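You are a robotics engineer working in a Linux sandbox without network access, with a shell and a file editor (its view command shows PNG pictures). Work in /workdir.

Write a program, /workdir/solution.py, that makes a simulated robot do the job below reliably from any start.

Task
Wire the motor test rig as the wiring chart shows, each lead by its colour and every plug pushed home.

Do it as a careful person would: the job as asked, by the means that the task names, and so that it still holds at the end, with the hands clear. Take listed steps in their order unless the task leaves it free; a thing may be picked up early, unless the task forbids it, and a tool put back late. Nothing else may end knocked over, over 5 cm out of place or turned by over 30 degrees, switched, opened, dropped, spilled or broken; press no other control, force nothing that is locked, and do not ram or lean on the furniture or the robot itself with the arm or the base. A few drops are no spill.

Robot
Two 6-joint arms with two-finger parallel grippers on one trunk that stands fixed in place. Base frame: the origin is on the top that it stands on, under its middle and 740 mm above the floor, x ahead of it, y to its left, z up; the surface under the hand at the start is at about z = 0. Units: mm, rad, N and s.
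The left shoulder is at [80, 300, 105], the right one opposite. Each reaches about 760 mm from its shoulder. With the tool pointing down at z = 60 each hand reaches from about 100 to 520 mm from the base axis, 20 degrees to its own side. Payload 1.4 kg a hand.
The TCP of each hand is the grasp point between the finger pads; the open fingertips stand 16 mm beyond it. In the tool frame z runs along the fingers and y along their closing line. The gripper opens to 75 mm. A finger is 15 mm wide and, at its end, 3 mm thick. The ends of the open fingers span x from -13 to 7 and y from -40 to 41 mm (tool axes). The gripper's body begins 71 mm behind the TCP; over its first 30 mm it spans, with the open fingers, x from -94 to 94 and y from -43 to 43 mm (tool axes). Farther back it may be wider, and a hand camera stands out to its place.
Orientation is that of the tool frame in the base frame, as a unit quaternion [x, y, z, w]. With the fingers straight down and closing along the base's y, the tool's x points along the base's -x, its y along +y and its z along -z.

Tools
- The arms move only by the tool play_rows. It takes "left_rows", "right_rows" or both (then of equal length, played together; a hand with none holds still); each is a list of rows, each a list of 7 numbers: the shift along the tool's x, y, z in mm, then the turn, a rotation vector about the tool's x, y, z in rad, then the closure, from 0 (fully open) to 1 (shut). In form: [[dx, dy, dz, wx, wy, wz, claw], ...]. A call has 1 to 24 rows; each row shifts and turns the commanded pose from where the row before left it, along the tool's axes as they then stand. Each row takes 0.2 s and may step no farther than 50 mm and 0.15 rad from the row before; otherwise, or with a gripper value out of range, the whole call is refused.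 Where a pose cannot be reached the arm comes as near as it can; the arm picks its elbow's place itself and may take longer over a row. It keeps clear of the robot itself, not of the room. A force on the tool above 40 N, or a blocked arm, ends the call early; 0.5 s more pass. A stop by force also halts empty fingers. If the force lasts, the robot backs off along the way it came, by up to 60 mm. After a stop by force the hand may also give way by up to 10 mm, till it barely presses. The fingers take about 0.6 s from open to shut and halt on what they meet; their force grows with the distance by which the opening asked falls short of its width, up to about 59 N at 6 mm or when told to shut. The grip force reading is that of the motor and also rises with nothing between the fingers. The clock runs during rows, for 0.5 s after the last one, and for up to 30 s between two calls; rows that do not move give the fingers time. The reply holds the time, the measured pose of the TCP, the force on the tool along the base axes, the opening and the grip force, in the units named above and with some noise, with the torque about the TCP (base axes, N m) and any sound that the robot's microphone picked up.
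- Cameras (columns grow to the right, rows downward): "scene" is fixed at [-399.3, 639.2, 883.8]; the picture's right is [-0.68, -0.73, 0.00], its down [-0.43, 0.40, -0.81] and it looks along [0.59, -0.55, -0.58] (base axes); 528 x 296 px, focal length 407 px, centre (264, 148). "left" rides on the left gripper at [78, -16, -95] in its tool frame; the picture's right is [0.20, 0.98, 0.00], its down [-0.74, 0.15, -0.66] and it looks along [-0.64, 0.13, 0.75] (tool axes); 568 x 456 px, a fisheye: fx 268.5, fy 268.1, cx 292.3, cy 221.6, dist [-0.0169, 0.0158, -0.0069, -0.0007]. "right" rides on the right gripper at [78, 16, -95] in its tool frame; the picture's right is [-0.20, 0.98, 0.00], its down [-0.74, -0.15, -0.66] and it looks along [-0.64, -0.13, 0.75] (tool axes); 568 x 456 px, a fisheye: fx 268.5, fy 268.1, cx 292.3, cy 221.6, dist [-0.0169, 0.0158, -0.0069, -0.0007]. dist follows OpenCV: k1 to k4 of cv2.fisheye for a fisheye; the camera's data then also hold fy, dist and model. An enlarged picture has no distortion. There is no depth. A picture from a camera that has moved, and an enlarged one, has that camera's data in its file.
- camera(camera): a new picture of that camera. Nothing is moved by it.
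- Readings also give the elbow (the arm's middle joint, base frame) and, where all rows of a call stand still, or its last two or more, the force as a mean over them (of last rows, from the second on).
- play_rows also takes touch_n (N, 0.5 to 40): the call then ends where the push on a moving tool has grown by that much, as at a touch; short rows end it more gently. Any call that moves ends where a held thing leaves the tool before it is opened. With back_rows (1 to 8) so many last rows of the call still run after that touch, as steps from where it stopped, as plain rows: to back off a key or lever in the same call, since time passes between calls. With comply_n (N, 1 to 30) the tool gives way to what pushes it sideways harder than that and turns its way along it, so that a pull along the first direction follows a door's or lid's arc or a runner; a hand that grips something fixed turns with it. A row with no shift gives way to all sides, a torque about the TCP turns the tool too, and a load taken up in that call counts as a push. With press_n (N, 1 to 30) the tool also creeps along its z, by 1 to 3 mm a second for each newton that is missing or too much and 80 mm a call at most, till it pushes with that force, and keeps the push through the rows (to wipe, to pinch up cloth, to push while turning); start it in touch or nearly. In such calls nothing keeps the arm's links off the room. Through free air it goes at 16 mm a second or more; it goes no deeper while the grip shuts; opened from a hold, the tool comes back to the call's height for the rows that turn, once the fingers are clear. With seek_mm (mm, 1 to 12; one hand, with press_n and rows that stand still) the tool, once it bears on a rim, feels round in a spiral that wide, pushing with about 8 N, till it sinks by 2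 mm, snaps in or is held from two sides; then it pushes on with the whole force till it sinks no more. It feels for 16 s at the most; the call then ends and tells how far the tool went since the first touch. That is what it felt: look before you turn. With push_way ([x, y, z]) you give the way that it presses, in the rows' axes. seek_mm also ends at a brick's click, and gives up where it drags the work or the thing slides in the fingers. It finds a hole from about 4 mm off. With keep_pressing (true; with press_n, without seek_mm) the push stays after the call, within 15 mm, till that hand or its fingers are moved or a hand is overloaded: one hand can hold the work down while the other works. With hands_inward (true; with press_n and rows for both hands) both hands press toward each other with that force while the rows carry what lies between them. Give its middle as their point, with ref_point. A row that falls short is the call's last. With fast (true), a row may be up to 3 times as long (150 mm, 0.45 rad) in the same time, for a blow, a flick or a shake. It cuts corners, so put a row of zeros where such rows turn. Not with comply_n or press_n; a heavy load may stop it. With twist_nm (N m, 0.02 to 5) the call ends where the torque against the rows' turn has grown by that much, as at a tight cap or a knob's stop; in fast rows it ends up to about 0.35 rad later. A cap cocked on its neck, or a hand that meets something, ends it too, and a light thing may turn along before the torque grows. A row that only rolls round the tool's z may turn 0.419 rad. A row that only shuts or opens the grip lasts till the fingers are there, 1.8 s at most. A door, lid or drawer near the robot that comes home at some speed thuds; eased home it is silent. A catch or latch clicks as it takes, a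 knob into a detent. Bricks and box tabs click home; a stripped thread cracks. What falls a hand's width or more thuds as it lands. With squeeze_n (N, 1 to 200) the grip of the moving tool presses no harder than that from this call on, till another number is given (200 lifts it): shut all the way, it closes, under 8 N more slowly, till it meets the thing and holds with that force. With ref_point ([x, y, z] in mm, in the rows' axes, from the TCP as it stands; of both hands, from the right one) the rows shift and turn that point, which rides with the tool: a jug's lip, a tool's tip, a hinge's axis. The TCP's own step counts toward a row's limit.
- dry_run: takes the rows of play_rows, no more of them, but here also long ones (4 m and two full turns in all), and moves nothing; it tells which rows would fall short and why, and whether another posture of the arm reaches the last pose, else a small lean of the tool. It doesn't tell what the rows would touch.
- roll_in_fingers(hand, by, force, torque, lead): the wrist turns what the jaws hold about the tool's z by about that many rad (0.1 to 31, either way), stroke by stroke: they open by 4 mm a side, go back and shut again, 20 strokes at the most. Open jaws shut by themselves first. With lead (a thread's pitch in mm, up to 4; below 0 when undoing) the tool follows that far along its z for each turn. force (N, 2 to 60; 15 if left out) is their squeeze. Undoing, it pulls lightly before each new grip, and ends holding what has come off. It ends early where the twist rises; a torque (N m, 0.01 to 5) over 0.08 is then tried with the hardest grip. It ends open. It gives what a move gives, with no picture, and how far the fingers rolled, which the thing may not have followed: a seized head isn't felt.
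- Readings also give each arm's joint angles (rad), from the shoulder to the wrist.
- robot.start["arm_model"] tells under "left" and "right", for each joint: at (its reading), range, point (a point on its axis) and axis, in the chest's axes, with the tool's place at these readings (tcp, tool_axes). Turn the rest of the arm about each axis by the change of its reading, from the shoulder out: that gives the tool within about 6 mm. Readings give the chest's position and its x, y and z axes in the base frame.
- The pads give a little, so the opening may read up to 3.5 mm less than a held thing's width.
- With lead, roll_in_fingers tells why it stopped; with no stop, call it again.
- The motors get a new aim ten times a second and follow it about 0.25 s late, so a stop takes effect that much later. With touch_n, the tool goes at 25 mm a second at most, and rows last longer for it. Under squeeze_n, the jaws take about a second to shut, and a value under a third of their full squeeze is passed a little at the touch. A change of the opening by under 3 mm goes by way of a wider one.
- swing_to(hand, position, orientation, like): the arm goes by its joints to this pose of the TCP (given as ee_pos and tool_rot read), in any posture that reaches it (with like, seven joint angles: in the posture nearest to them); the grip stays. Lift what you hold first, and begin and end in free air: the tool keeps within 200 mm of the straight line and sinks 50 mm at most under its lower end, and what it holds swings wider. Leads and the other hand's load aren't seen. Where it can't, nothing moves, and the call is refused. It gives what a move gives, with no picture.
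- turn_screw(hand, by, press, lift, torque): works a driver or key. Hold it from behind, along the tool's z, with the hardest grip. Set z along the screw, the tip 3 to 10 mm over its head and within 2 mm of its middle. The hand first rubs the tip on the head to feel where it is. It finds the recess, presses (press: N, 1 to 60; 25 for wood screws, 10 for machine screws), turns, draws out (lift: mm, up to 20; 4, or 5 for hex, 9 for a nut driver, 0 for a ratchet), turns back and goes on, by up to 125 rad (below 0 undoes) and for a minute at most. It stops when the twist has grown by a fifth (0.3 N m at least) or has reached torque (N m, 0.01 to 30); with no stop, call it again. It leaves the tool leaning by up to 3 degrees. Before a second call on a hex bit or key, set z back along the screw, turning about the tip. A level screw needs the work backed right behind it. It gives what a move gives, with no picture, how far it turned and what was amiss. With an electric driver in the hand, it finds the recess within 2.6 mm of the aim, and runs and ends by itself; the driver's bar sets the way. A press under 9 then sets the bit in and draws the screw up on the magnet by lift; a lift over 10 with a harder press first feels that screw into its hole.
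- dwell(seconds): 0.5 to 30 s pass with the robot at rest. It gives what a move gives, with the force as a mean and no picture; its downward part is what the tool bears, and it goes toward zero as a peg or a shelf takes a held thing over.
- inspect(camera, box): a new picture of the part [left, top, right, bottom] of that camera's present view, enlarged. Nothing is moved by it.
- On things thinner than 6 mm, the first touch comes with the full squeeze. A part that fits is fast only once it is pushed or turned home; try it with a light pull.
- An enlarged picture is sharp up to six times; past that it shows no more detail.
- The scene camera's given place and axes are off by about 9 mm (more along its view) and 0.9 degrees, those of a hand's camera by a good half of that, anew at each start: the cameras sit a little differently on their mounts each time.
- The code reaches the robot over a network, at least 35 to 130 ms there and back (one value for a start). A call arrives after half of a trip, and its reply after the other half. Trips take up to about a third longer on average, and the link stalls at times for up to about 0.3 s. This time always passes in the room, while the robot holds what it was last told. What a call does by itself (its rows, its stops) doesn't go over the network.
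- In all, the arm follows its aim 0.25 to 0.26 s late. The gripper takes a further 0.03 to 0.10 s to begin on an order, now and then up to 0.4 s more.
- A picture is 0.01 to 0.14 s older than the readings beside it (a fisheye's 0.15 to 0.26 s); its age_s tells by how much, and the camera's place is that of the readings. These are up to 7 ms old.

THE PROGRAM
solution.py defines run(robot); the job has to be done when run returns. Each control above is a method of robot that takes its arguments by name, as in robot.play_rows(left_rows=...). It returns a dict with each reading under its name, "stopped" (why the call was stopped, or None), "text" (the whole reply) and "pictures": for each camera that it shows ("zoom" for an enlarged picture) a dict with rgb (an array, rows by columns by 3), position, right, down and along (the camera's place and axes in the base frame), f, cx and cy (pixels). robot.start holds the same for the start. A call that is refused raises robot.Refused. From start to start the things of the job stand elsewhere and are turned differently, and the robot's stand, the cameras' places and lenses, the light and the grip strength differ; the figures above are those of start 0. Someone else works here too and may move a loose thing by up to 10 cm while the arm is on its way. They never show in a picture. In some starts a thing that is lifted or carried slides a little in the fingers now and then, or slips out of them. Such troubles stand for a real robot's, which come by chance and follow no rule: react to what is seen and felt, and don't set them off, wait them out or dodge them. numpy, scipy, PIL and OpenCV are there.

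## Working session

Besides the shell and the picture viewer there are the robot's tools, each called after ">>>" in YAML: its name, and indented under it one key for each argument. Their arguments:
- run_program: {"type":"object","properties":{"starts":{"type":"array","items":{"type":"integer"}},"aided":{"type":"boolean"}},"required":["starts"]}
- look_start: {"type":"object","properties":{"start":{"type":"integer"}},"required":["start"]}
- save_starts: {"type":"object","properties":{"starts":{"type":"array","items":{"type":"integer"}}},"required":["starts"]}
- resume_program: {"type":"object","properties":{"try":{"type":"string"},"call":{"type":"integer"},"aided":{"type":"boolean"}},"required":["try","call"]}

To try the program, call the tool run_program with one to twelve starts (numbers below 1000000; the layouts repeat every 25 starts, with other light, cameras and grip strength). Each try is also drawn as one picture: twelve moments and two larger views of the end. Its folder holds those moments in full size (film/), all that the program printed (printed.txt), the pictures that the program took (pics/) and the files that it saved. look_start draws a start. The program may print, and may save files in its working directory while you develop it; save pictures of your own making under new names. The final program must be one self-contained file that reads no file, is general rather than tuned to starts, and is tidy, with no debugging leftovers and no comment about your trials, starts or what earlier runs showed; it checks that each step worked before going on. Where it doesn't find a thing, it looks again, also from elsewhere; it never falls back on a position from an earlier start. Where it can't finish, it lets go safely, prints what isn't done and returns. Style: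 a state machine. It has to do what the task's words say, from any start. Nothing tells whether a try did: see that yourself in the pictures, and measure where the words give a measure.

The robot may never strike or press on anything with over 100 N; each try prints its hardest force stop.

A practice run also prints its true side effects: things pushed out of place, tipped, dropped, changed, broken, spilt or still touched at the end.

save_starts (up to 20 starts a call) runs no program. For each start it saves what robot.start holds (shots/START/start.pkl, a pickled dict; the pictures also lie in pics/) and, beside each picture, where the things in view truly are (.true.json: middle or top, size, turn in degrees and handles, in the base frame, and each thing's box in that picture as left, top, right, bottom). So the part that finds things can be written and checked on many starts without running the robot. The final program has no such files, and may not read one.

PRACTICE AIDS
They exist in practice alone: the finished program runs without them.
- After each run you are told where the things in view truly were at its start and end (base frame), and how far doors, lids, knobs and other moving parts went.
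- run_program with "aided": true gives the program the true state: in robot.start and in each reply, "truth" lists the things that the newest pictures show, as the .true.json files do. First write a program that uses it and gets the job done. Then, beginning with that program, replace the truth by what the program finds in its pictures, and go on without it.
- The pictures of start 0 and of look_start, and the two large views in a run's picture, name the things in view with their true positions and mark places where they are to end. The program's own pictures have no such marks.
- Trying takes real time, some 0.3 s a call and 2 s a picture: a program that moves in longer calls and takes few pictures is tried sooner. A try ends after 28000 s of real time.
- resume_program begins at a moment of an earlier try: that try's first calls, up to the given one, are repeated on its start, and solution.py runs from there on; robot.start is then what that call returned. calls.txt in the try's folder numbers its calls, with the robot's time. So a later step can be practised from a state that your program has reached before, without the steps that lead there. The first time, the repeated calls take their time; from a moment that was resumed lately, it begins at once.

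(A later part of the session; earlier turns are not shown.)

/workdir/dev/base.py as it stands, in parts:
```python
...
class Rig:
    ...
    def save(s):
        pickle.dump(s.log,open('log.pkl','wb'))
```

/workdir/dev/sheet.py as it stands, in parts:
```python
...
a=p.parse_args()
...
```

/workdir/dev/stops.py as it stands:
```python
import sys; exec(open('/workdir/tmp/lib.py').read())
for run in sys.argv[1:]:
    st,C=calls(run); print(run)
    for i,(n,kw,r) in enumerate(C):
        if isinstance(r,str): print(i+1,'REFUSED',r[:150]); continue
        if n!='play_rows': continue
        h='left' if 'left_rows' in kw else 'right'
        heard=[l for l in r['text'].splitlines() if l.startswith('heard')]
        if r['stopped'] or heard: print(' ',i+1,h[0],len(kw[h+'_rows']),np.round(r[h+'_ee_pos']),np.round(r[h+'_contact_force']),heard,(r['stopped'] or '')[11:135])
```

View /workdir/tmp/a.png

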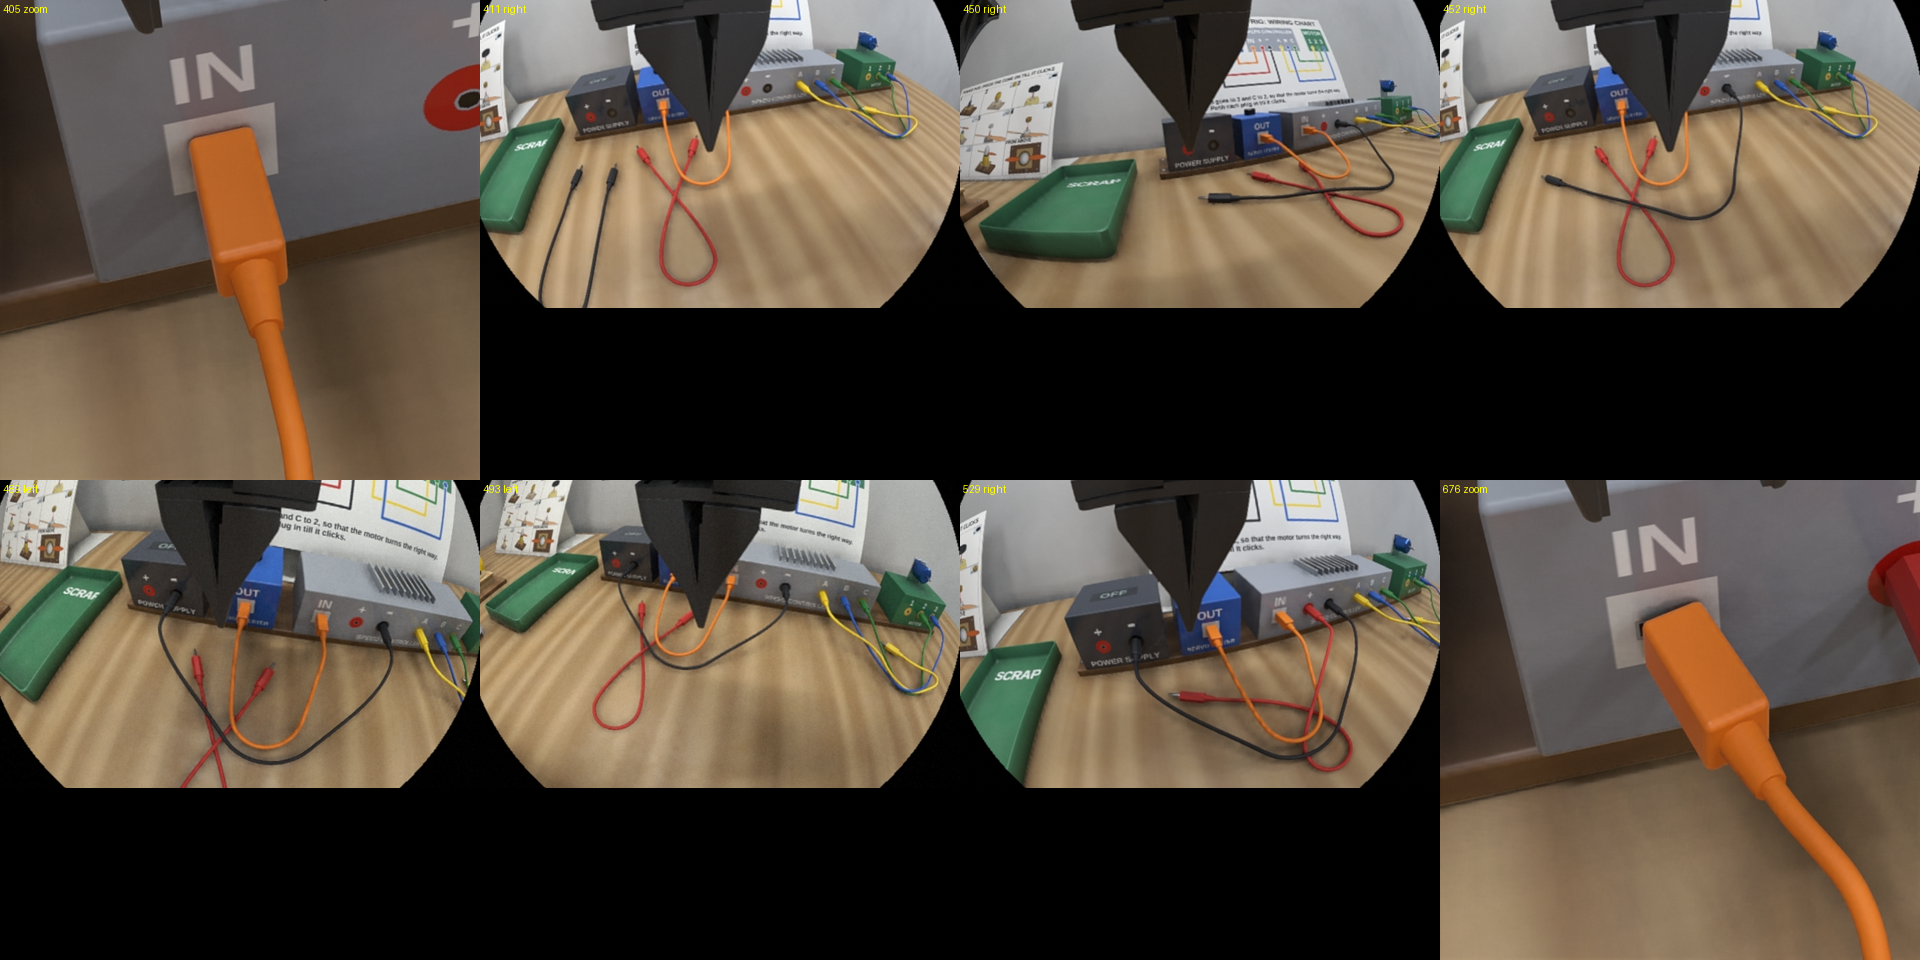

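View /workdir/tmp/b.png

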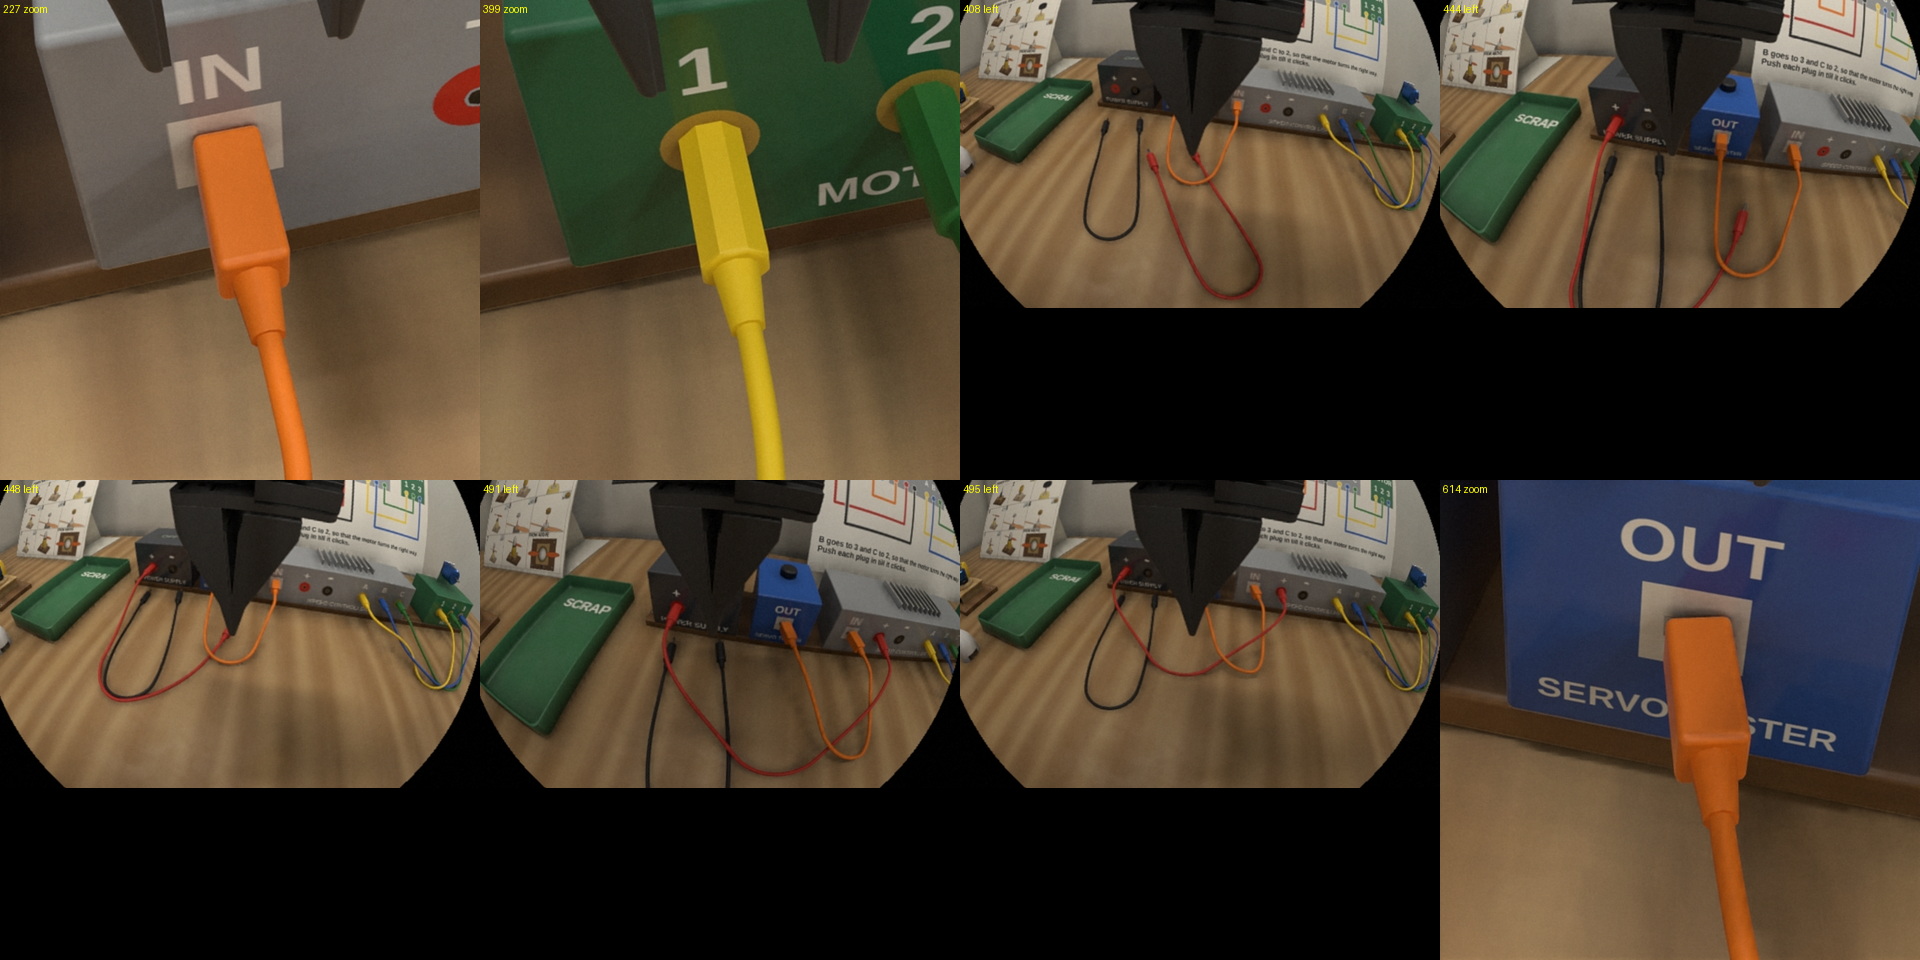

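View /workdir/tmp/c.png

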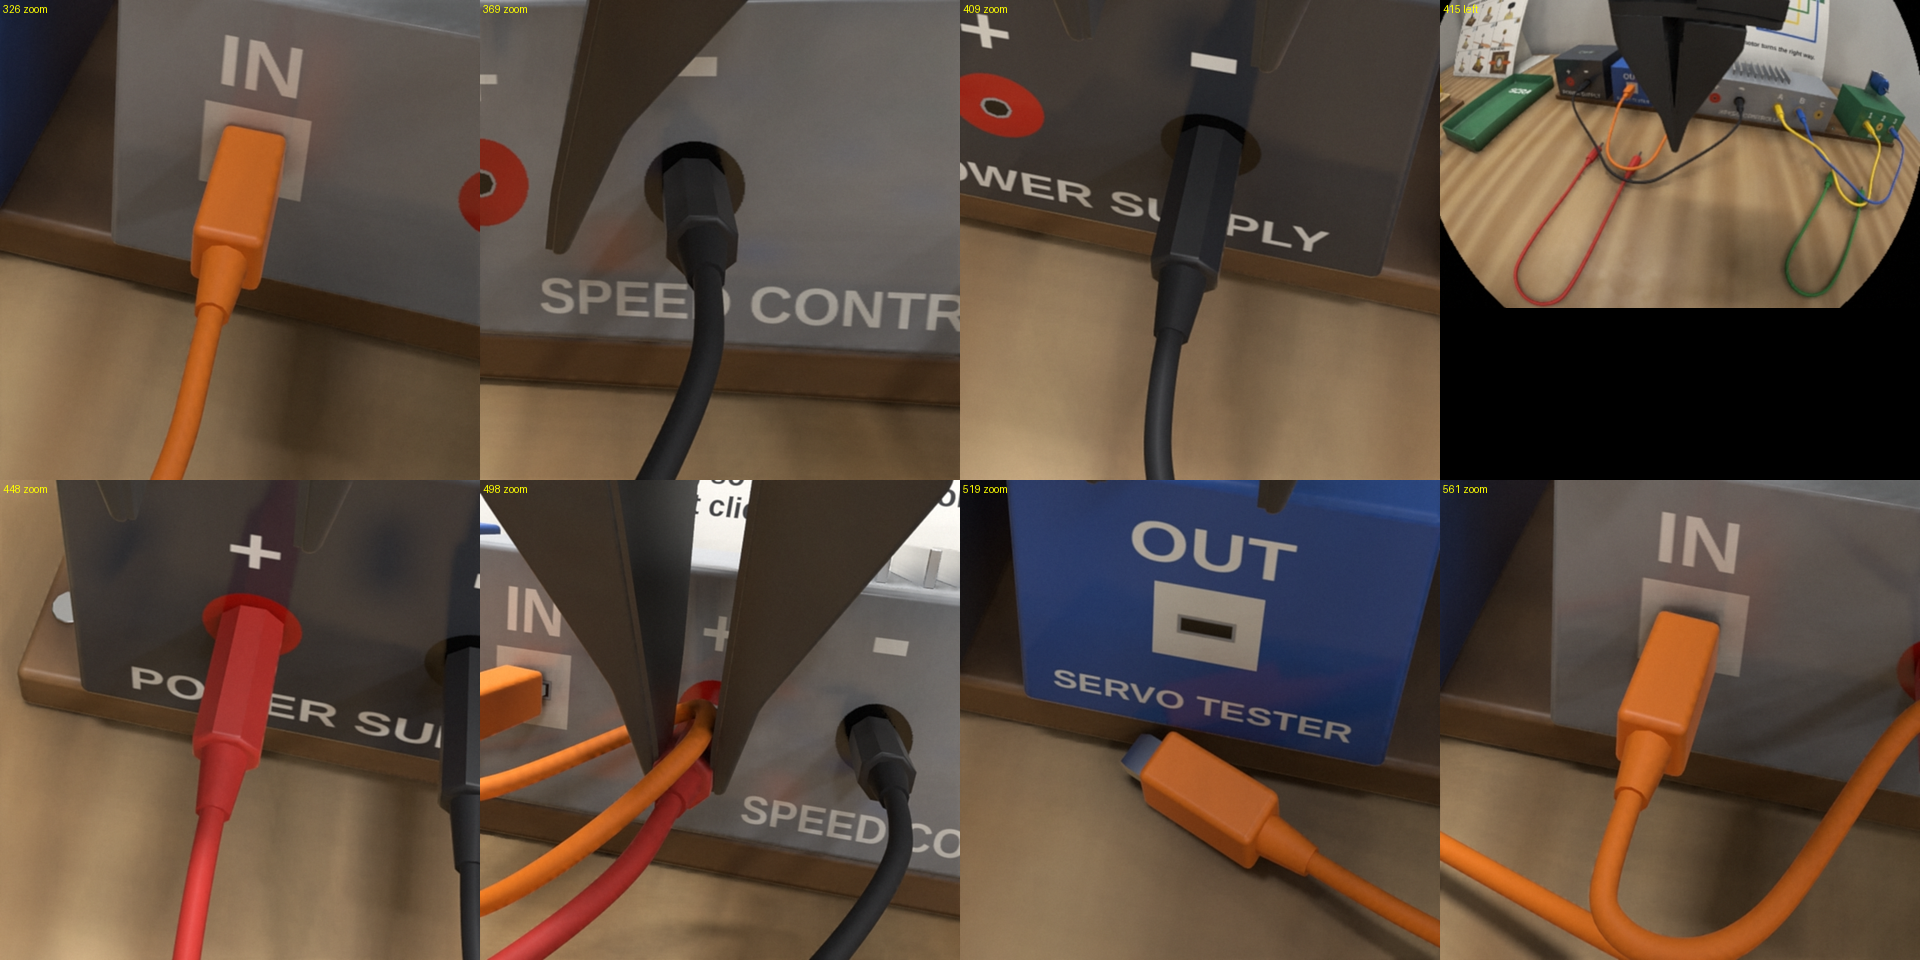

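```bash
cd /workdir; for k in 0 2 3 5 6 8 9 10 11; do python3 dev/att.py 017_start$k 2>&1 | grep -v '^        .* 0\.[6-9][0-9]\? [0-9]*$' | cut -c1-170; done; python3 dev/stops.py 017_start0 017_start10 | cut -c1-220
```

```text
== 017_start0
  53 r ora N    (-88,-266,6) h15 s0 0.9 w0*@-19  W10.9 set_down ->(-130,-360) let_go  
  77 r blu m3   (-86,-410,6) h-19 s-1 0.9 w0@-20  W9.9 push release gap-0.2 0.7 
 122 r blu cB   (-109,-333,8) h52 s-6 0.9 w0@-19  W10.4 push release gap0.1 0.7 
 159 r ora N    (-127,-412,6) h-40 s0 0.9 w0*@-19  W10.9 set_down ->(-105,-290) let_go  
 192 l bla c-   (-92,-25,5) h20 s0 0.9 w0@-20  W9.9 push release gap-0.9 0.8 
 245 l bla s-   (-113,14,6) h66 s0 0.8 w0@-20  W9.9 push release gap-0.7 0.8 
 284 l red s+   (-36,-109,6) h13 s-1 0.9 w0@-20  W9.9 push release gap-0.1 0.7 
 323 l red c+   (-38,-167,6) h20 s0 0.9 w0@-20  W9.9 push release gap0.1 0.8 
 371 l ora tOUT (-105,-212,6) h15 s0 0.7 w1@-19 out22 W10.9 push release gap0.1 0.8 
 420 r yel cA   (-78,-603,6) h-6 s-1 0.8 w5@-17  W9.9 push nofit push nofit set_down put_back let_go  STOP@477 limit at 50 N (the reading
 485 r yel cA   (-71,-610,6) h-27 s-1 0.9 w3@-20 out39 W10.4 push release gap0.1 0.7 
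 530 r yel m1   (-116,-624,6) h-62 s-2 0.9 w0@-20  W9.9 push release gap-0.1 0.7 
 568 r gre cC   (-110,-492,6) h28 s-1 0.9 w2@-20  W9.9 push nofit push nofit set_down put_back let_go  
 635 r gre m2   (-66,-549,6) h-28 s0 0.9 w2@-20  W9.9 push release gap0.2 0.7 
 699 r yel m1   (-124,-633,7) h-38 s-3 0.9 w0@-20  W10.4 push release gap-0.1 0.7 
 740 r gre cC   (-13,-516,6) h69 s-1 0.9 w14cable*@-40  W1.4 set_down ->(-80,-470) let_go  
 767 l ora cIN  (-121,-272,6) h-60 s0 0.7 w0@-19  W11.1 push release gap0.1 0.8 
 812 r gre cC   (-64,-462,7) h52 s-16 0.9 w0@-18  W9.9 push release gap1.3 0.7 
     849 inspect
     874 inspect
== 017_start2
  47 r blu N    (-17,-365,6) h-12 s0 0.9 w0*@-20  W9.9 set_down ->(-80,-380) let_go  
  71 r ora N    (-116,-302,6) h1 s-1 0.8 w0*@-19  W10.8 set_down ->(-155,-330) let_go  
 101 r bla c-   (-93,-30,6) h-7 s0 0.9 w0@-20  W9.9 push release gap-0.3 0.8 
 140 r red c+   (-40,-204,6) h-6 s0 0.9 w0@-20  W9.9 push release gap-0.1 0.7 
 187 l red s+   (-34,-144,6) h-6 s0 0.9 w0@-20  W9.9 push release gap-0.1 0.7 
 231 r ora tOUT (-117,-253,8) h-1 s-2 0.9 w0@-19  W10.6 push release gap0.1 0.8 
 272 l bla s-   (-116,-38,6) h58 s-1 0.9 w0@-20  W9.9 push release gap-0.7 0.8 
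 314 r ora cIN  (-159,-340,6) h-88 s-1 0.9 w8*@-19  W10.8 set_down ->(-55,-180) let_go  
 338 r ora cIN  (-46,-185,5) h5 s-12 0.7 w0@-18  W10.8 push release gap0.4 0.8 
 378 r gre N    (-70,-473,6) h-12 s-1 0.9 w0*@-20  W9.9 set_down ->(-80,-450) let_go  
 402 r gre N    (-79,-450,6) h-1 s-1 0.9 w0*@-20  W9.9 set_down ->(-80,-450) let_go  
 426 r gre N    (-81,-450,6) h-1 s-1 0.9 w0*@-20  W9.9 set_down ->(-80,-450) let_go  
 450 r yel cA   (-51,-592,6) h15 s0 0.9 w0@-20  W9.9 push release gap-0.1 0.7 
 487 r yel m1   (-77,-606,6) h-49 s-1 0.9 w0@-20  W9.9 push release gap-0.1 0.7 
 527 r gre cC   (-80,-450,6) h-1 s-1 0.9 w0@-20  W9.9 push release gap-0.2 0.7 
 566 r gre m2   (-81,-536,6) h-21 s0 0.9 w2@-20  W9.9 push release gap-0.5 0.7 
 608 r blu m3   (-106,-374,6) h-62 s-1 0.9 w0@-20  W9.9 push release gap0.1 0.8 
     655 search
        controller B [2.45 1. ] 0.23 156
        controller B [2.45 1. ] 0.24 178
        controller B [-3.55 1. ] 0.22 161
     682 search
        controller B [2.45 1. ] 0.24 159
        controller B [2.45 1. ] 0.24 89
        controller B [-3.55 -0.5 ] 0.22 166
     715 search
        controller B [2.45 1. ] 0.23 160
        controller B [2.45 1. ] 0.26 155
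        controller B [-3.4 1. ] 0.21 155
 767 r red c+   (-72,-107,7) h29 s-11 0.9 w1@-19  W9.9 push release gap-0.1 0.7 
 806 r blu cB   (-96,-319,6) h42 s-1 0.9 w0@-20  W9.9 push release gap-0.5 0.7 
     837 inspect
        controller IN [-1.6 1. ] 0.49 124
        controller IN [-2.2 1. ] 0.5 125
        controller IN [-2.5 1. ] 0.49 127
     882 search
        controller IN [-1.9 0.5] 0.49 165
        controller IN [-2.05 1. ] 0.49 160
        controller IN [-2.2 1. ] 0.48 160
     912 search
        controller IN [-2.05 1. ] 0.51 162
     939 inspect
        controller IN [-2.05 1. ] 0.51 123
     955 inspect
== 017_start3
  53 r yel cA   (-124,-568,8) h-10 s-1 0.9 w0@-20  W10.0 push release gap-0.1 0.7 
  98 r yel m1   (-139,-624,8) h-77 s0 0.9 w0@-20  W10.0 push release gap0.1 0.8 
 139 r blu N    (-23,-299,6) h-5 s0 0.9 w0*@-20  W10.0 set_down ->(-55,-510) let_go  
 164 r gre m2   (-55,-433,6) h2 s-1 0.9 w0@-20 out21 W10.0 push release gap-0.2 0.7 
 206 r gre cC   (-18,-350,6) h49 s0 0.9 w13cable*@-61 out59 W1.9 set_down ->(-130,-580) put_back let_go  
 230 r blu cB   (-83,-350,7) h12 s-1 0.9 w0@-20  W10.0 push release gap-0.1 0.8 
 273 r blu m3   (-40,-518,6) h-26 s-6 0.9 w0@-19  W10.0 push release gap-0.2 0.7 
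 311 r red c+   (-82,-167,6) h3 s-1 0.9 w0@-20  W10.0 push release gap-0.2 0.8 
 353 l red s+   (-85,-105,6) h16 s-1 0.9 w2@-20  W10.0 push release gap-0.2 0.8 
 394 l bla c-   (-14,-107,6) h2 s0 0.7 w0@-20  W10.0 push release gap-0.5 0.8 
 441 l ora tOUT (-92,-242,6) h-10 s0 0.8 w2@-19 out31 W11.1 push release gap0.2 0.8 
 478 l ora cIN  (-130,-276,6) h-60 s0 0.9 w0@-19  W10.8 push release gap-0.1 0.9 
 518 l bla s-   (-11,-39,6) h46 s0 0.9 w1@-20  W9.5 push release gap0.1 0.8 
 564 r gre cC   (-63,-430,6) h41 s0 0.9 w2@-20 out37 W10.0 push release gap-0.2 0.7 
     604 inspect
== 017_start5
  53 r gre m2   (-54,-547,6) h10 s0 0.9 w0@-20  W9.8 push release gap-0.1 0.7 
  91 r gre cC   (-65,-484,6) h29 s-1 0.9 w0@-20  W9.8 push release gap-0.2 0.7 
 129 r blu m3   (-46,-394,6) h7 s0 0.9 w0@-20 out30 W9.8 push release gap-0.2 0.8 
 175 r blu cB   (-93,-384,6) h61 s-1 0.9 w0@-20  W9.8 push release gap-0.1 0.7 
 215 l ora tOUT (-57,-248,8) h-29 s-5 0.9 w1@-18  W10.9 push release gap0.1 0.8 
 256 l ora cIN  (-112,-269,6) h-60 s0 0.9 w0@-19  W11.0 push release gap0.1 0.9 
 295 l bla c-   (-147,-76,6) h-36 s-1 0.8 w0@-20  W9.8 push release gap-0.8 0.8 
 339 l bla s-   (-114,-24,6) h60 s0 0.8 w0@-20  W9.8 push release gap-0.3 0.7 
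 378 l red s+   (-89,-137,6) h-20 s0 0.9 w8@-20 out39 W9.8 push release gap0.1 0.8 
 425 r yel m1   (-80,-654,7) h4 s-1 0.9 w0@-20 out7 W9.8 push release gap-0.1 0.7 
 466 l red c+   (-109,-194,6) h-20 s0 0.9 w8@-13 out14 W9.8 push release gap-0.2 0.8 
     503 inspect
        tester OUT [-3.25 0.5 ] 0.27 137
        tester OUT [-3.85 -0.5 ] 0.28 121
        tester OUT [-4.3 -0.5] 0.31 144
     545 search
        tester OUT [-2.95 0.5 ] 0.27 199
        tester OUT [-3.55 -0.5 ] 0.27 183
        tester OUT [-4.15 -0.5 ] 0.29 202
 584 r yel cA   (-85,-590,8) h-29 s-3 0.6 w9@-13 out32 W0.0 let_go  
 604 r yel cA   (-31,-543,6) h8 s0 0.9 w14cable*@-71 out70 W1.2 put_back let_go  
 628 r yel cA   (-54,-524,8) h13 s-1 0.9 w0@-20  W10.0 push release gap-0.1 0.7 
 668 l ora tOUT (-28,-142,7) h20 s-8 0.9 w0@-18  W10.8 push release gap0.1 0.8 
     699 inspect
== 017_start6
  53 r ora N    (-76,-237,6) h32 s0 0.9 w2*@-19  W10.9 set_down ->(-80,-150) let_go  
  81 l red c+   (-43,-189,6) h-13 s0 0.9 w0@-20  W9.8 push release gap-0.3 0.7 
 121 l bla c-   (-92,-66,6) h-12 s-1 0.9 w0@-20 out39 W9.8 push release gap-0.8 0.8 
 162 r blu m3   (-14,-395,6) h16 s-1 0.9 w0@-20  W9.8 push release gap-0.3 0.8 
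 202 r blu cB   (-66,-378,6) h52 s-1 0.9 w0@-20  W9.8 push release gap-0.5 0.7 
 239 r gre m2   (-42,-514,6) h0 s-1 0.9 w0@-20  W9.8 push release gap-0.1 0.7 
 277 r gre cC   (-39,-450,6) h20 s0 0.9 w1@-20  W9.8 push release gap-0.2 0.7 
 317 r yel cA   (-23,-553,6) h-11 s0 0.9 w0@-20  W9.8 push release gap-0.1 0.7 
 360 l bla s-   (-95,-19,5) h64 s0 0.8 w0@-20 out35 W9.8 push release gap-0.5 0.8 
 403 l red s+   (-28,-129,6) h2 s0 0.9 w0@-20  W9.8 push release gap-0.3 0.7 
 444 l ora cIN  (-75,-265,7) h-5 s-3 0.9 w2@-18 out30 W10.7 push release gap0.6 0.8 
 483 l ora tOUT (-78,-121,6) h35 s-1 0.9 w0@-19  W10.9 push release gap0.1 0.8 
 554 r blu m3   (-74,-675,6) h-40 s-1 0.9 w0@-20  W9.9 push release gap-0.1 0.7 
 591 r yel m1   (-28,-625,6) h-49 s0 0.9 w13cable*@-71 out64 W1.4 set_down ->(-55,-520) let_go  
 615 r yel m1   (-50,-527,7) h-3 s-5 0.9 w0@-19  W9.8 push release gap-0.1 0.7 
     648 inspect
== 017_start8
  53 r blu m3   (-25,-386,6) h12 s0 0.9 w0@-20  W9.9 push release gap-0.5 0.8 
  96 r blu cB   (-82,-366,6) h43 s-1 0.9 w0@-20  W9.9 push release gap-0.2 0.7 
 133 r gre N    (-122,-448,6) h-15 s-1 0.9 w0*@-20 out10 W9.9 set_down ->(-105,-390) let_go  
 157 r ora tOUT (-51,-226,6) h-1 s1 0.9 w0@-19  W10.9 push release gap0.6 0.8 
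 202 r ora cIN  (-96,-254,6) h-54 s1 0.9 w0@-19  W10.9 push release gap0.1 0.8 
 246 l bla c-   (-68,-52,5) h-11 s0 0.9 w1@-20  W9.9 push release gap-1.9 0.8 
 289 l bla s-   (-75,-7,6) h55 s-1 0.9 w1@-20 out34 W9.9 push release gap-0.5 0.8 
 330 l red s+   (-88,-97,6) h-24 s0 0.9 w2@-20 out38 W9.9 push release gap-0.5 0.7 
 373 r gre cC   (-104,-390,6) h-1 s-1 0.9 w0@-20  W9.9 push release gap-0.3 0.7 
 411 r yel cA   (-52,-559,6) h20 s-1 0.9 w0@-20  W9.9 push release gap-0.3 0.7 
 449 r yel m1   (-8,-642,6) h-42 s0 0.9 w13cable*@-70 out61 W2.0 set_down ->(-55,-540) let_go  
 473 r yel m1   (-36,-557,7) h-3 s-9 0.9 w0@-19 out14 W9.9 push release gap-0.1 0.7 
 515 r gre m2   (-121,-531,6) h-63 s-1 0.9 w1@-20 out30 W9.9 nofit push release gap-0.3 0.7 
 558 l red c+   (-113,-152,6) h-25 s0 0.8 w10@-20 out39 W9.9 nofit push push release gap-0.7 0.8 
     620 inspect
        tester OUT [-3.25 0. ] 0.3 103
        tester OUT [-4.75 -0.5 ] 0.35 103
        tester OUT [-2.5 0. ] 0.31 110
     665 search
        tester OUT [-4. 0.] 0.28 174
        tester OUT [-4.3 -0.5] 0.27 186
        tester OUT [-4.3 -0.5] 0.31 175
 707 l ora tOUT (-25,-155,7) h13 s-9 0.8 w1@-18  W10.9 push nofit push nofit set_down put_back let_go  
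 762 l ora tOUT (-30,-161,7) h-4 s-17 0.7 w1@-17  W10.9 nofit push release gap0.6 0.8 
     796 inspect
     818 inspect
     838 inspect
== 017_start9
  47 r blu m3   (-37,-414,6) h1 s0 0.9 w0@-20  W9.9 push release gap-0.3 0.8 
  87 r blu cB   (-67,-381,6) h49 s-1 0.9 w0@-20  W9.9 push release gap-0.3 0.8 
 136 l ora tOUT (-68,-239,6) h8 s0 0.9 w0@-19  W11.0 push release gap0.2 0.8 
 174 l ora cIN  (-102,-260,6) h-55 s0 0.9 w1@-19  W11.0 push release gap0.1 0.8 
 216 l bla c-   (-58,-46,5) h0 s0 0.8 w0@-20  W9.9 push release gap-0.1 0.8 
 258 r yel cA   (-54,-548,6) h0 s-1 0.9 w0@-20  W9.9 push release gap0.1 0.7 
 298 r gre m2   (-84,-511,6) h8 s-1 0.9 w0@-20  W9.9 push release gap-0.2 0.7 
 345 l bla s-   (-80,-13,5) h58 s0 0.8 w0@-20  W9.9 push release gap-0.2 0.8 
 383 l red c+   (-46,-148,6) h14 s0 0.9 w0@-20  W9.9 push release gap-0.1 0.8 
 421 l red s+   (-46,-77,6) h23 s0 0.9 w0@-20  W9.9 push release gap-0.2 0.8 
 463 r yel m1   (-52,-704,7) h-73 s-17 0.9 w1@-18  W9.9 push release gap-0.5 0.7 
 504 r gre cC   (-93,-447,6) h48 s-1 0.9 w6@-20 out38 W9.9 push release gap-0.1 0.7 
     536 inspect
== 017_start10
  47 r yel cA   (-27,-612,6) h5 s-1 0.9 w0@-20 out10 W9.9 push release gap-0.2 0.7 
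  89 r gre m2   (-72,-497,6) h-15 s-1 0.9 w0@-20  W9.9 push release gap-0.2 0.7 
 126 r yel m1   (-72,-623,7) h-48 s-7 0.9 w0@-19  W9.9 push release gap-0.1 0.7 
 163 r ora tOUT (-58,-225,6) h-5 s0 0.9 w0@-19  W11.0 push release gap0.2 0.8 
 202 r ora cIN  (-98,-256,6) h-53 s0 0.9 w0@-19  W11.0 push release gap0.2 0.8 
 239 r red c+   (-26,-153,6) h8 s0 0.9 w1@-20  W9.9 push release gap-0.2 0.7 
 283 l red s+   (-31,-94,6) h2 s0 0.9 w0@-20  W9.9 push release gap-0.3 0.8 
 321 l bla s-   (-109,-23,6) h-14 s-1 0.8 w0@-20 out17 W9.9 push release gap-0.3 0.8 
 362 r bla c-   (-116,-114,6) h-45 s-1 0.7 w1@-20 out23 W0.0 let_go  
 387 r blu N    (-92,-331,6) h-1 s-1 0.9 w0*@-20  W9.9 set_down ->(-130,-350) let_go  
 411 r blu N    (-128,-349,8) h-2 s0 0.9 w0*@-20  W9.9 set_down ->(-105,-330) let_go  
 435 r gre cC   (-10,-421,6) h27 s0 0.9 w1@-20  W9.7 push release gap-0.2 0.7 
 480 r blu m3   (-95,-390,6) h4 s-1 0.9 w2@-20 out39 W9.9 push release gap-0.7 0.7 
 520 r blu cB   (-137,-377,8) h70 s0 0.9 w0@-20  W9.9 push release gap-0.1 0.8 
 562 r bla c-   (-113,-127,6) h-53 s-1 0.7 w2@-20 out17 W9.9 push release gap0.2 0.8 
     593 inspect
        controller IN [-1.3 -1. ] 0.57 102
     633 inspect
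== 017_start11
  47 r blu m3   (-92,-411,6) h-11 s-1 0.9 w0@-20  W9.9 push release gap-0.1 0.7 
  87 r blu cB   (-102,-378,7) h61 s-1 0.9 w0@-20  W9.9 push release gap0.1 0.7 
 128 r gre m2   (-47,-526,6) h-13 s-1 0.9 w0@-20  W9.9 push release gap-0.1 0.7 
 167 r gre cC   (-31,-463,6) h11 s0 0.9 w0@-20  W9.9 push release gap-0.2 0.7 
 216 l ora tOUT (-30,-238,8) h-10 s-4 0.9 w1@-18  W10.9 push release gap0.4 0.8 
 257 l ora cIN  (-94,-257,6) h-50 s0 0.9 w1@-19  W11.1 push release gap0.1 0.9 
 297 l red s+   (-147,-116,6) h33 s0 0.9 w3@-20  W9.9 push release gap-0.2 0.8 
 338 l bla s-   (-21,-34,5) h10 s0 0.8 w0@-20  W9.9 push release gap-0.2 0.8 
 378 l bla c-   (-11,-93,5) h10 s0 0.8 w9@-20  W10.0 push release gap-0.8 0.8 
 423 l red c+   (-122,-201,6) h-56 s0 0.8 w14cable*@-91 out90 W1.7 set_down ->(-80,-160) put_back let_go  
 447 l red c+   (-135,-151,12) h-20 s-6 0.9 w0@-19  W9.9 push release gap-0.3 0.8 
 488 r yel N    (-85,-619,7) h23 s0 0.9 w2*@-20 out37 W9.9 set_down ->(-105,-660) let_go  
 512 r yel cA   (-109,-564,8) h24 s0 0.9 w9*@-5  W9.9 set_down ->(-80,-380) let_go  
 536 r yel cA   (-69,-367,7) h42 s-2 0.9 w0@-20  W9.9 push release gap0.1 0.7 
 598 r yel m1   (-75,-640,6) h-61 s-1 0.9 w0@-20  W9.9 push release gap-0.1 0.7 
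 636 r blu m3   (-40,-538,6) h-14 s-1 0.9 w0@-20  W9.9 push release gap0.1 0.7 
     668 inspect
017_start0
  103 r 6 [ 424. -404.   62.] [-8. -0. -1.] ['heard: snap'] 
  146 r 6 [ 422. -166.   61.] [-12.  -1.  -4.] ['heard: snap'] 
  220 l 5 [432. -53.  60.] [-13.   3.  -3.] ['heard: snap'] 
  271 l 6 [428. 209.  52.] [-11.   0.  -3.] ['heard: snap'] 
  310 l 7 [427. 248.  53.] [-10.  -0.  -4.] ['heard: snap'] 
  352 l 5 [431. -14.  60.] [-12.   2.  -4.] ['heard: snap'] 
  398 l 6 [429. 124.  55.] [-11.   1.  -3.] ['heard: snap'] 
  477 r 2 [ 342. -352.   36.] [-2.  0.  9.] [] row 2 (right hand): the force on the tool passed its limit at 50 N (the readings are from after the stop); the commanded pos
  511 r 5 [ 425. -125.   61.] [-16.  -4.  -4.] ['heard: snap'] 
  555 r 6 [ 424. -324.   62.] [-8.  0.  3.] ['heard: snap'] 
  662 r 6 [ 427. -364.   62.] [-11.  -0.  -5.] ['heard: snap'] 
  687 r 7 [ 372. -322.   44.] [-4.  1.  0.] ['heard: pop'] 
  727 r 7 [ 424. -324.   61.] [-11.  -0.  -4.] ['heard: snap'] 
  796 l 5 [430.  34.  57.] [-9. -3. -1.] ['heard: snap'] 
  843 r 5 [ 420. -207.   61.] [-27.   0.   2.] ['heard: snap'] 
017_start10
  76 r 7 [ 424. -226.   66.] [-11.  -0.  -5.] ['heard: snap'] 
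  113 r 6 [ 425. -469.   65.] [-12.   1.  -4.] ['heard: snap'] 
  150 r 7 [ 420. -427.   66.] [-11.   1.  -2.] ['heard: snap'] 
  189 r 5 [425.  24.  66.] [-12.  -1.  -3.] ['heard: snap'] 
  226 r 5 [425. -67.  64.] [-12.  -3.  -2.] ['heard: snap'] 
  267 r 6 [ 426. -117.   65.] [-11.  -1.  -5.] ['heard: snap'] 
  308 l 5 [426. 143.  64.] [-10.   2.   2.] ['heard: snap'] 
  346 l 5 [428. 103.  66.] [-6. -3.  1.] ['heard: snap'] 
  366 r 2 [323. 119.  26.] [ 1. -3. 13.] [] row 2 (right hand): the force on the tool passed its limit at 47 N (the readings are from after the stop); the commanded pos
  379 r 4 [315.  76.  20.] [-4.  1. 12.] [] row 4 (right hand): the force on the tool passed its limit at 47 N (the readings are from after the stop); the commanded pos
  446 r 4 [ 414. -286.   29.] [-10.  -0.   9.] [] row 4 (right hand): the force on the tool passed its limit at 50 N (the readings are from after the stop); the commanded pos
  448 r 2 [ 411. -286.   26.] [-10.   1.  10.] [] row 2 (right hand): the force on the tool passed its limit at 45 N (the readings are from after the stop); the commanded pos
  467 r 6 [ 423. -306.   71.] [-6.  0. -6.] ['heard: snap'] 
  507 r 6 [ 422. -509.   65.] [-11.   2.  -5.] ['heard: snap'] 
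  549 r 7 [ 424. -267.   66.] [-10.  -1.  -4.] ['heard: snap'] 
  586 r 6 [ 429. -158.   65.] [-8. -1. -3.] ['heard: snap'] 
```

```bash
cd /workdir; grep -v ' seen \|options\|crossed' runs/017_start0/notes.txt | awk '$1>=420 && $1<=480' | cut -c1-190; grep -n "in hand" runs/017_start*/notes.txt | awk '{ if ($(NF-1)<0.66) print }' | cut -c1-140
```

```text
420 591s r over -569.7141166832491 [166, 216, 227] 
420 591s r STATE choose yellow None 
420 591s r   way orange controller IN right 26.1 False False 21.7 
420 591s r   way orange controller IN left 19.1 False False 20.3 
420 591s r   way yellow controller A right 3.6 True True 7.9 
420 591s r STATE approach yellow controller A 
425 598s r hover [ -77.71 -602.88    5.58] -6 -1 0.91 0.81 152 176 [0.17 0.4  0.03] 
425 598s r way 4.8 True True [-16.75  -0.02  -4.7 ] 
425 598s r STATE grasp yellow controller A 
425 598s r past [0. 0. 0.] out 0 
430 604s r low [0.86 0.04 0.24] 0.87 47 87 err [-0.93  0.82 -3.44] 
433 608s r shut err [-1.29 -0.55 -0.33] 9.9 
433 608s r STATE lift yellow controller A 
434 610s r STATE carry yellow controller A 
435 615s r STATE check_grip yellow controller A 
437 615s r in hand [-1.01  0.   -9.51  0.   22.94  0.  ] 0.79 9.9 
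437 615s r STATE line_up yellow controller A 
440 619s r miss [10.39 -3.4   2.  ] [-0.67 -1.3  -0.4 ] 
443 620s r miss [ 0.68 -0.61  1.19] [ 0.2   0.16 -0.32] 
444 622s r miss [-1.78 -0.1  -0.7 ] [-0.27  0.15 -0.18] 
444 622s r STATE push yellow controller A 
445 624s r push 2 short 11.8 [11.79  0.5   0.83 -0.08 -0.12 -0.07] [-2.1, -0.8, -0.9] False 
446 625s r push 4 short 8.3 [ 8.26 -1.34 -2.27 -0.03  0.74  0.34] [-1.5, -1.3, -1.1] False 
447 626s r push 7 short 6.9 [ 6.88 -0.15 -1.18 -0.04  0.38  0.34] [-9.9, -2.9, 2.3] False 
448 628s r push 10 short 6.1 [ 6.1   0.25 -1.39  0.21  0.22  0.34] [-14.4, -0.8, 0.1] False 
449 630s r push 13 short 5.6 [ 5.58  0.85 -1.9   0.36  0.37  0.3 ] [-15.5, 2.1, 2.6] False 
450 631s r push 16 short 4.9 [ 4.88  1.15 -2.02  0.56  0.37  0.41] [-20.7, 0.5, 5.0] False 
451 632s r push 19 short 4.1 [ 4.09  1.58 -1.43  0.72  0.47  0.61] [-28.1, -1.6, 5.4] False 
452 634s r push 22 short 3.4 [ 3.4   1.86 -1.8   0.76  0.46  0.51] [-29.7, 1.1, 4.0] False 
453 635s r pushed [ 2.49  2.25 -2.    0.61  0.46  0.56] [-30.5, 0.4, 3.6] False 
455 643s r STATE check_grip yellow controller A 
457 643s r in hand [-2.96  0.    0.23 -0.   -2.99 -0.  ] 0.31 9.9 
457 643s r STATE line_up yellow controller A 
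460 647s r miss [ 5.66 -1.11 -1.37] [-0.17  0.15 -0.09] 
461 648s r miss [0.06 0.56 1.07] [ 0.06 -0.13 -0.08] 
462 649s r miss [-0.66 -0.37 -0.36] [ 0.01 -0.03  0.02] 
462 649s r STATE push yellow controller A 
463 651s r push 2 short 12.1 [12.08  0.18  0.51  0.04 -0.15 -0.08] [-2.2, -0.8, 0.1] False 
464 652s r push 4 short 7.2 [ 7.17 -1.29 -3.93 -0.56  1.44  0.38] [-1.2, -1.1, -0.5] False 
465 653s r push 7 short 5.8 [ 5.76  0.22 -1.38  0.19  0.5   0.13] [-8.3, 2.4, 4.1] False 
466 655s r push 10 short 4.9 [ 4.95  0.64 -0.81  0.45  0.35  0.14] [-17.3, -1.2, 3.1] False 
467 656s r push 13 short 4.6 [ 4.55  1.04 -1.24  0.65  0.34  0.24] [-19.3, -2.1, 3.5] False 
468 658s r push 16 short 3.7 [ 3.68  1.25 -1.51  0.49  0.44  0.54] [-25.8, -2.6, 3.3] False 
469 659s r push 19 short 3.1 [ 3.06  1.59 -2.21  0.59  0.33  0.34] [-25.9, 0.9, 1.3] False 
470 661s r push 22 short 1.9 [ 1.89  1.7  -1.88  0.73  0.33  0.54] [-27.7, 1.2, 2.3] False 
471 662s r pushed [ 0.49  1.73 -0.66  0.63  0.48  0.5 ] [-30.1, -1.9, -1.3] False 
473 670s r STATE check_grip yellow controller A 
475 670s r in hand [ 0.02  0.   -1.42 -0.   -1.   -0.  ] 0.35 9.9 
475 670s r STATE set_down yellow controller A 
475 670s r STATE put_back yellow controller A 
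477 677s r STATE let_go yellow controller A STOP stopped in row 2 (right hand): the force on the tool passed its limit at 50 N (the reading
478 679s r STATE look_again yellow controller A 
478 679s r STATE overview yellow controller A 
runs/017_start0/notes.txt:399:457 643s r in hand [-2.96  0.    0.23 -0.   -2.99 -0.  ] 0.31 9.9 
runs/017_start0/notes.txt:415:475 670s r in hand [ 0.02  0.   -1.42 -0.   -1.   -0.  ] 0.35 9.9 
runs/017_start0/notes.txt:536:605 853s r in hand [-0.    0.   -0.07 -0.   -1.   -0.  ] 0.27 9.9 
runs/017_start0/notes.txt:552:626 883s r in hand [-0.    0.   -0.93  0.    1.    0.  ] 0.29 9.9 
runs/017_start0/notes.txt:729:828 1173s r in hand [-2.95  0.   -1.59  0.    4.99  0.  ] 0.63 9.9 
runs/017_start8/notes.txt:455:531 697s r in hand [-0.05  0.    1.01 -0.   -2.   -0.  ] 0.54 9.9 
runs/017_start8/notes.txt:491:576 759s l in hand [-0.26  0.    3.93 -0.   -5.98 -0.  ] 0.6 9.9 
runs/017_start8/notes.txt:578:736 930s l in hand [0.   0.   0.25 0.   0.   0.  ] 0.38 10.9 
runs/017_start8/notes.txt:592:753 950s l in hand [ 0.02  0.   -0.17  0.    1.    0.  ] 0.39 10.9 
runs/017_start8/notes.txt:614:778 983s l in hand [0. 0. 0. 0. 0. 0.] 0.33 10.9 
runs/017_start9/notes.txt:431:520 660s r in hand [0. 0. 0. 0. 0. 0.] 0.63 9.9 
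```

```bash
cd /workdir; grep -v ' seen \|options\|crossed' runs/017_start0/notes.txt | awk '$1>=568 && $1<=630' | grep -v "miss\|STATE" | cut -c1-150 | head -40; python3 - <<'EOF'
import subprocess
from PIL import Image
sets=[('017_start0','430 437 442 457 584 589 605'),('017_start8','525 531 570 576 717 723 736'),('017_start8','753 772 778')]
ims=[]
for run,ns in sets[:2]:
    subprocess.run(f'python3 dev/sheet.py {run} {ns} -c 4 -w 420 -k zoom -o tmp/x.png',shell=True); ims.append(Image.open('tmp/x.png').copy())
W=Image.new('RGB',(ims[0].width,sum(i.height for i in ims))); y=0
for i in ims: W.paste(i,(0,y)); y+=i.height
W.save('tmp/a.png')
EOF
```

```text
568 802s r over -518.3323630349719 [183, 204, 151] 
568 802s r   way orange controller IN right 47.6 True False 25.7 
568 802s r   way orange controller IN left 44.1 True False 25.4 
568 802s r   way green motor 2 right 5.9 True True 8.1 
568 802s r   way green controller C right 1.0 True True 5.0 
573 809s r hover [-109.98 -492.05    5.63] 28 -1 0.92 0.89 170 188 [0.28 0.17 0.06] 
573 809s r way 2.3 True True [-19.75  -0.03  -4.7 ] 
573 809s r past [ 3.32 -6.16 -0.  ] out 0 
578 815s r low [0.58 4.46 0.5 ] 0.96 22 158 err [-1.    3.71 -3.46] 
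580 818s r shut err [-1.25 -0.44 -0.19] 9.9 
584 823s r in hand [  1.93   0.   -10.34   0.    21.95   0.  ] 0.79 9.9 
592 831s r push 2 short 12.4 [12.37  0.37 -0.13  0.02  0.08  0.25] [-2.1, 0.3, -0.9] False 
593 832s r push 4 short 5.8 [ 5.78 -0.06 -4.15 -0.22  1.5   0.52] [-1.1, -0.6, 1.0] False 
594 834s r push 7 short 4.8 [ 4.78  1.32  0.37 -0.1  -0.08  0.2 ] [-12.4, 0.2, 1.4] False 
595 835s r push 10 short 4.0 [ 3.97  1.27  0.13  0.26 -0.08  0.51] [-17.9, -3.1, 2.1] False 
596 837s r push 13 short 3.5 [ 3.47  1.56  0.53  0.41 -0.08  0.46] [-21.1, -2.0, 2.2] False 
597 839s r push 16 short 2.5 [ 2.55  1.92  0.21  0.51 -0.08  0.51] [-22.6, 0.8, 0.9] False 
598 840s r push 19 short 2.1 [ 2.06  1.63 -0.27  0.61 -0.08  0.56] [-23.6, -0.6, -0.1] False 
599 842s r push 22 short 1.5 [ 1.55  1.73 -0.37  0.66  0.07  0.72] [-26.5, 1.0, 2.4] False 
600 844s r pushed [ 0.66  1.86 -0.13  0.51  0.16  0.52] [-27.2, 0.1, 5.8] False 
605 853s r in hand [-0.    0.   -0.07 -0.   -1.   -0.  ] 0.27 9.9 
613 861s r push 2 short 11.4 [11.4  -0.41  1.27 -0.1   0.07 -0.19] [-2.5, -1.3, 0.1] False 
614 862s r push 4 short 4.6 [ 4.61 -1.16 -4.52 -0.76  1.4   0.13] [-4.3, -0.6, -1.5] False 
615 864s r push 7 short 3.9 [ 3.93 -0.35  1.46 -0.13 -0.29 -0.45] [-11.9, -1.8, 0.7] False 
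616 866s r push 10 short 3.3 [ 3.31 -0.56  1.32  0.23 -0.38 -0.15] [-15.7, -1.2, 1.5] False 
617 867s r push 13 short 2.5 [ 2.52 -0.03  0.62  0.07 -0.29 -0.09] [-15.8, -0.6, -0.9] False 
618 869s r push 16 short 2.1 [ 2.13  0.05 -0.05  0.17 -0.29 -0.04] [-19.3, 1.2, -2.2] False 
619 870s r push 19 short 1.6 [ 1.61  0.21  0.12  0.23 -0.04  0.12] [-25.0, -0.2, 1.3] False 
620 872s r push 22 short 0.8 [ 0.81  0.07 -0.13  0.23  0.06  0.12] [-25.9, 0.8, 3.1] False 
621 874s r pushed [-0.    0.47 -0.22  0.23  0.12  0.12] [-26.8, 0.3, 3.9] False 
626 883s r in hand [-0.    0.   -0.93  0.    1.    0.  ] 0.29 9.9 
```

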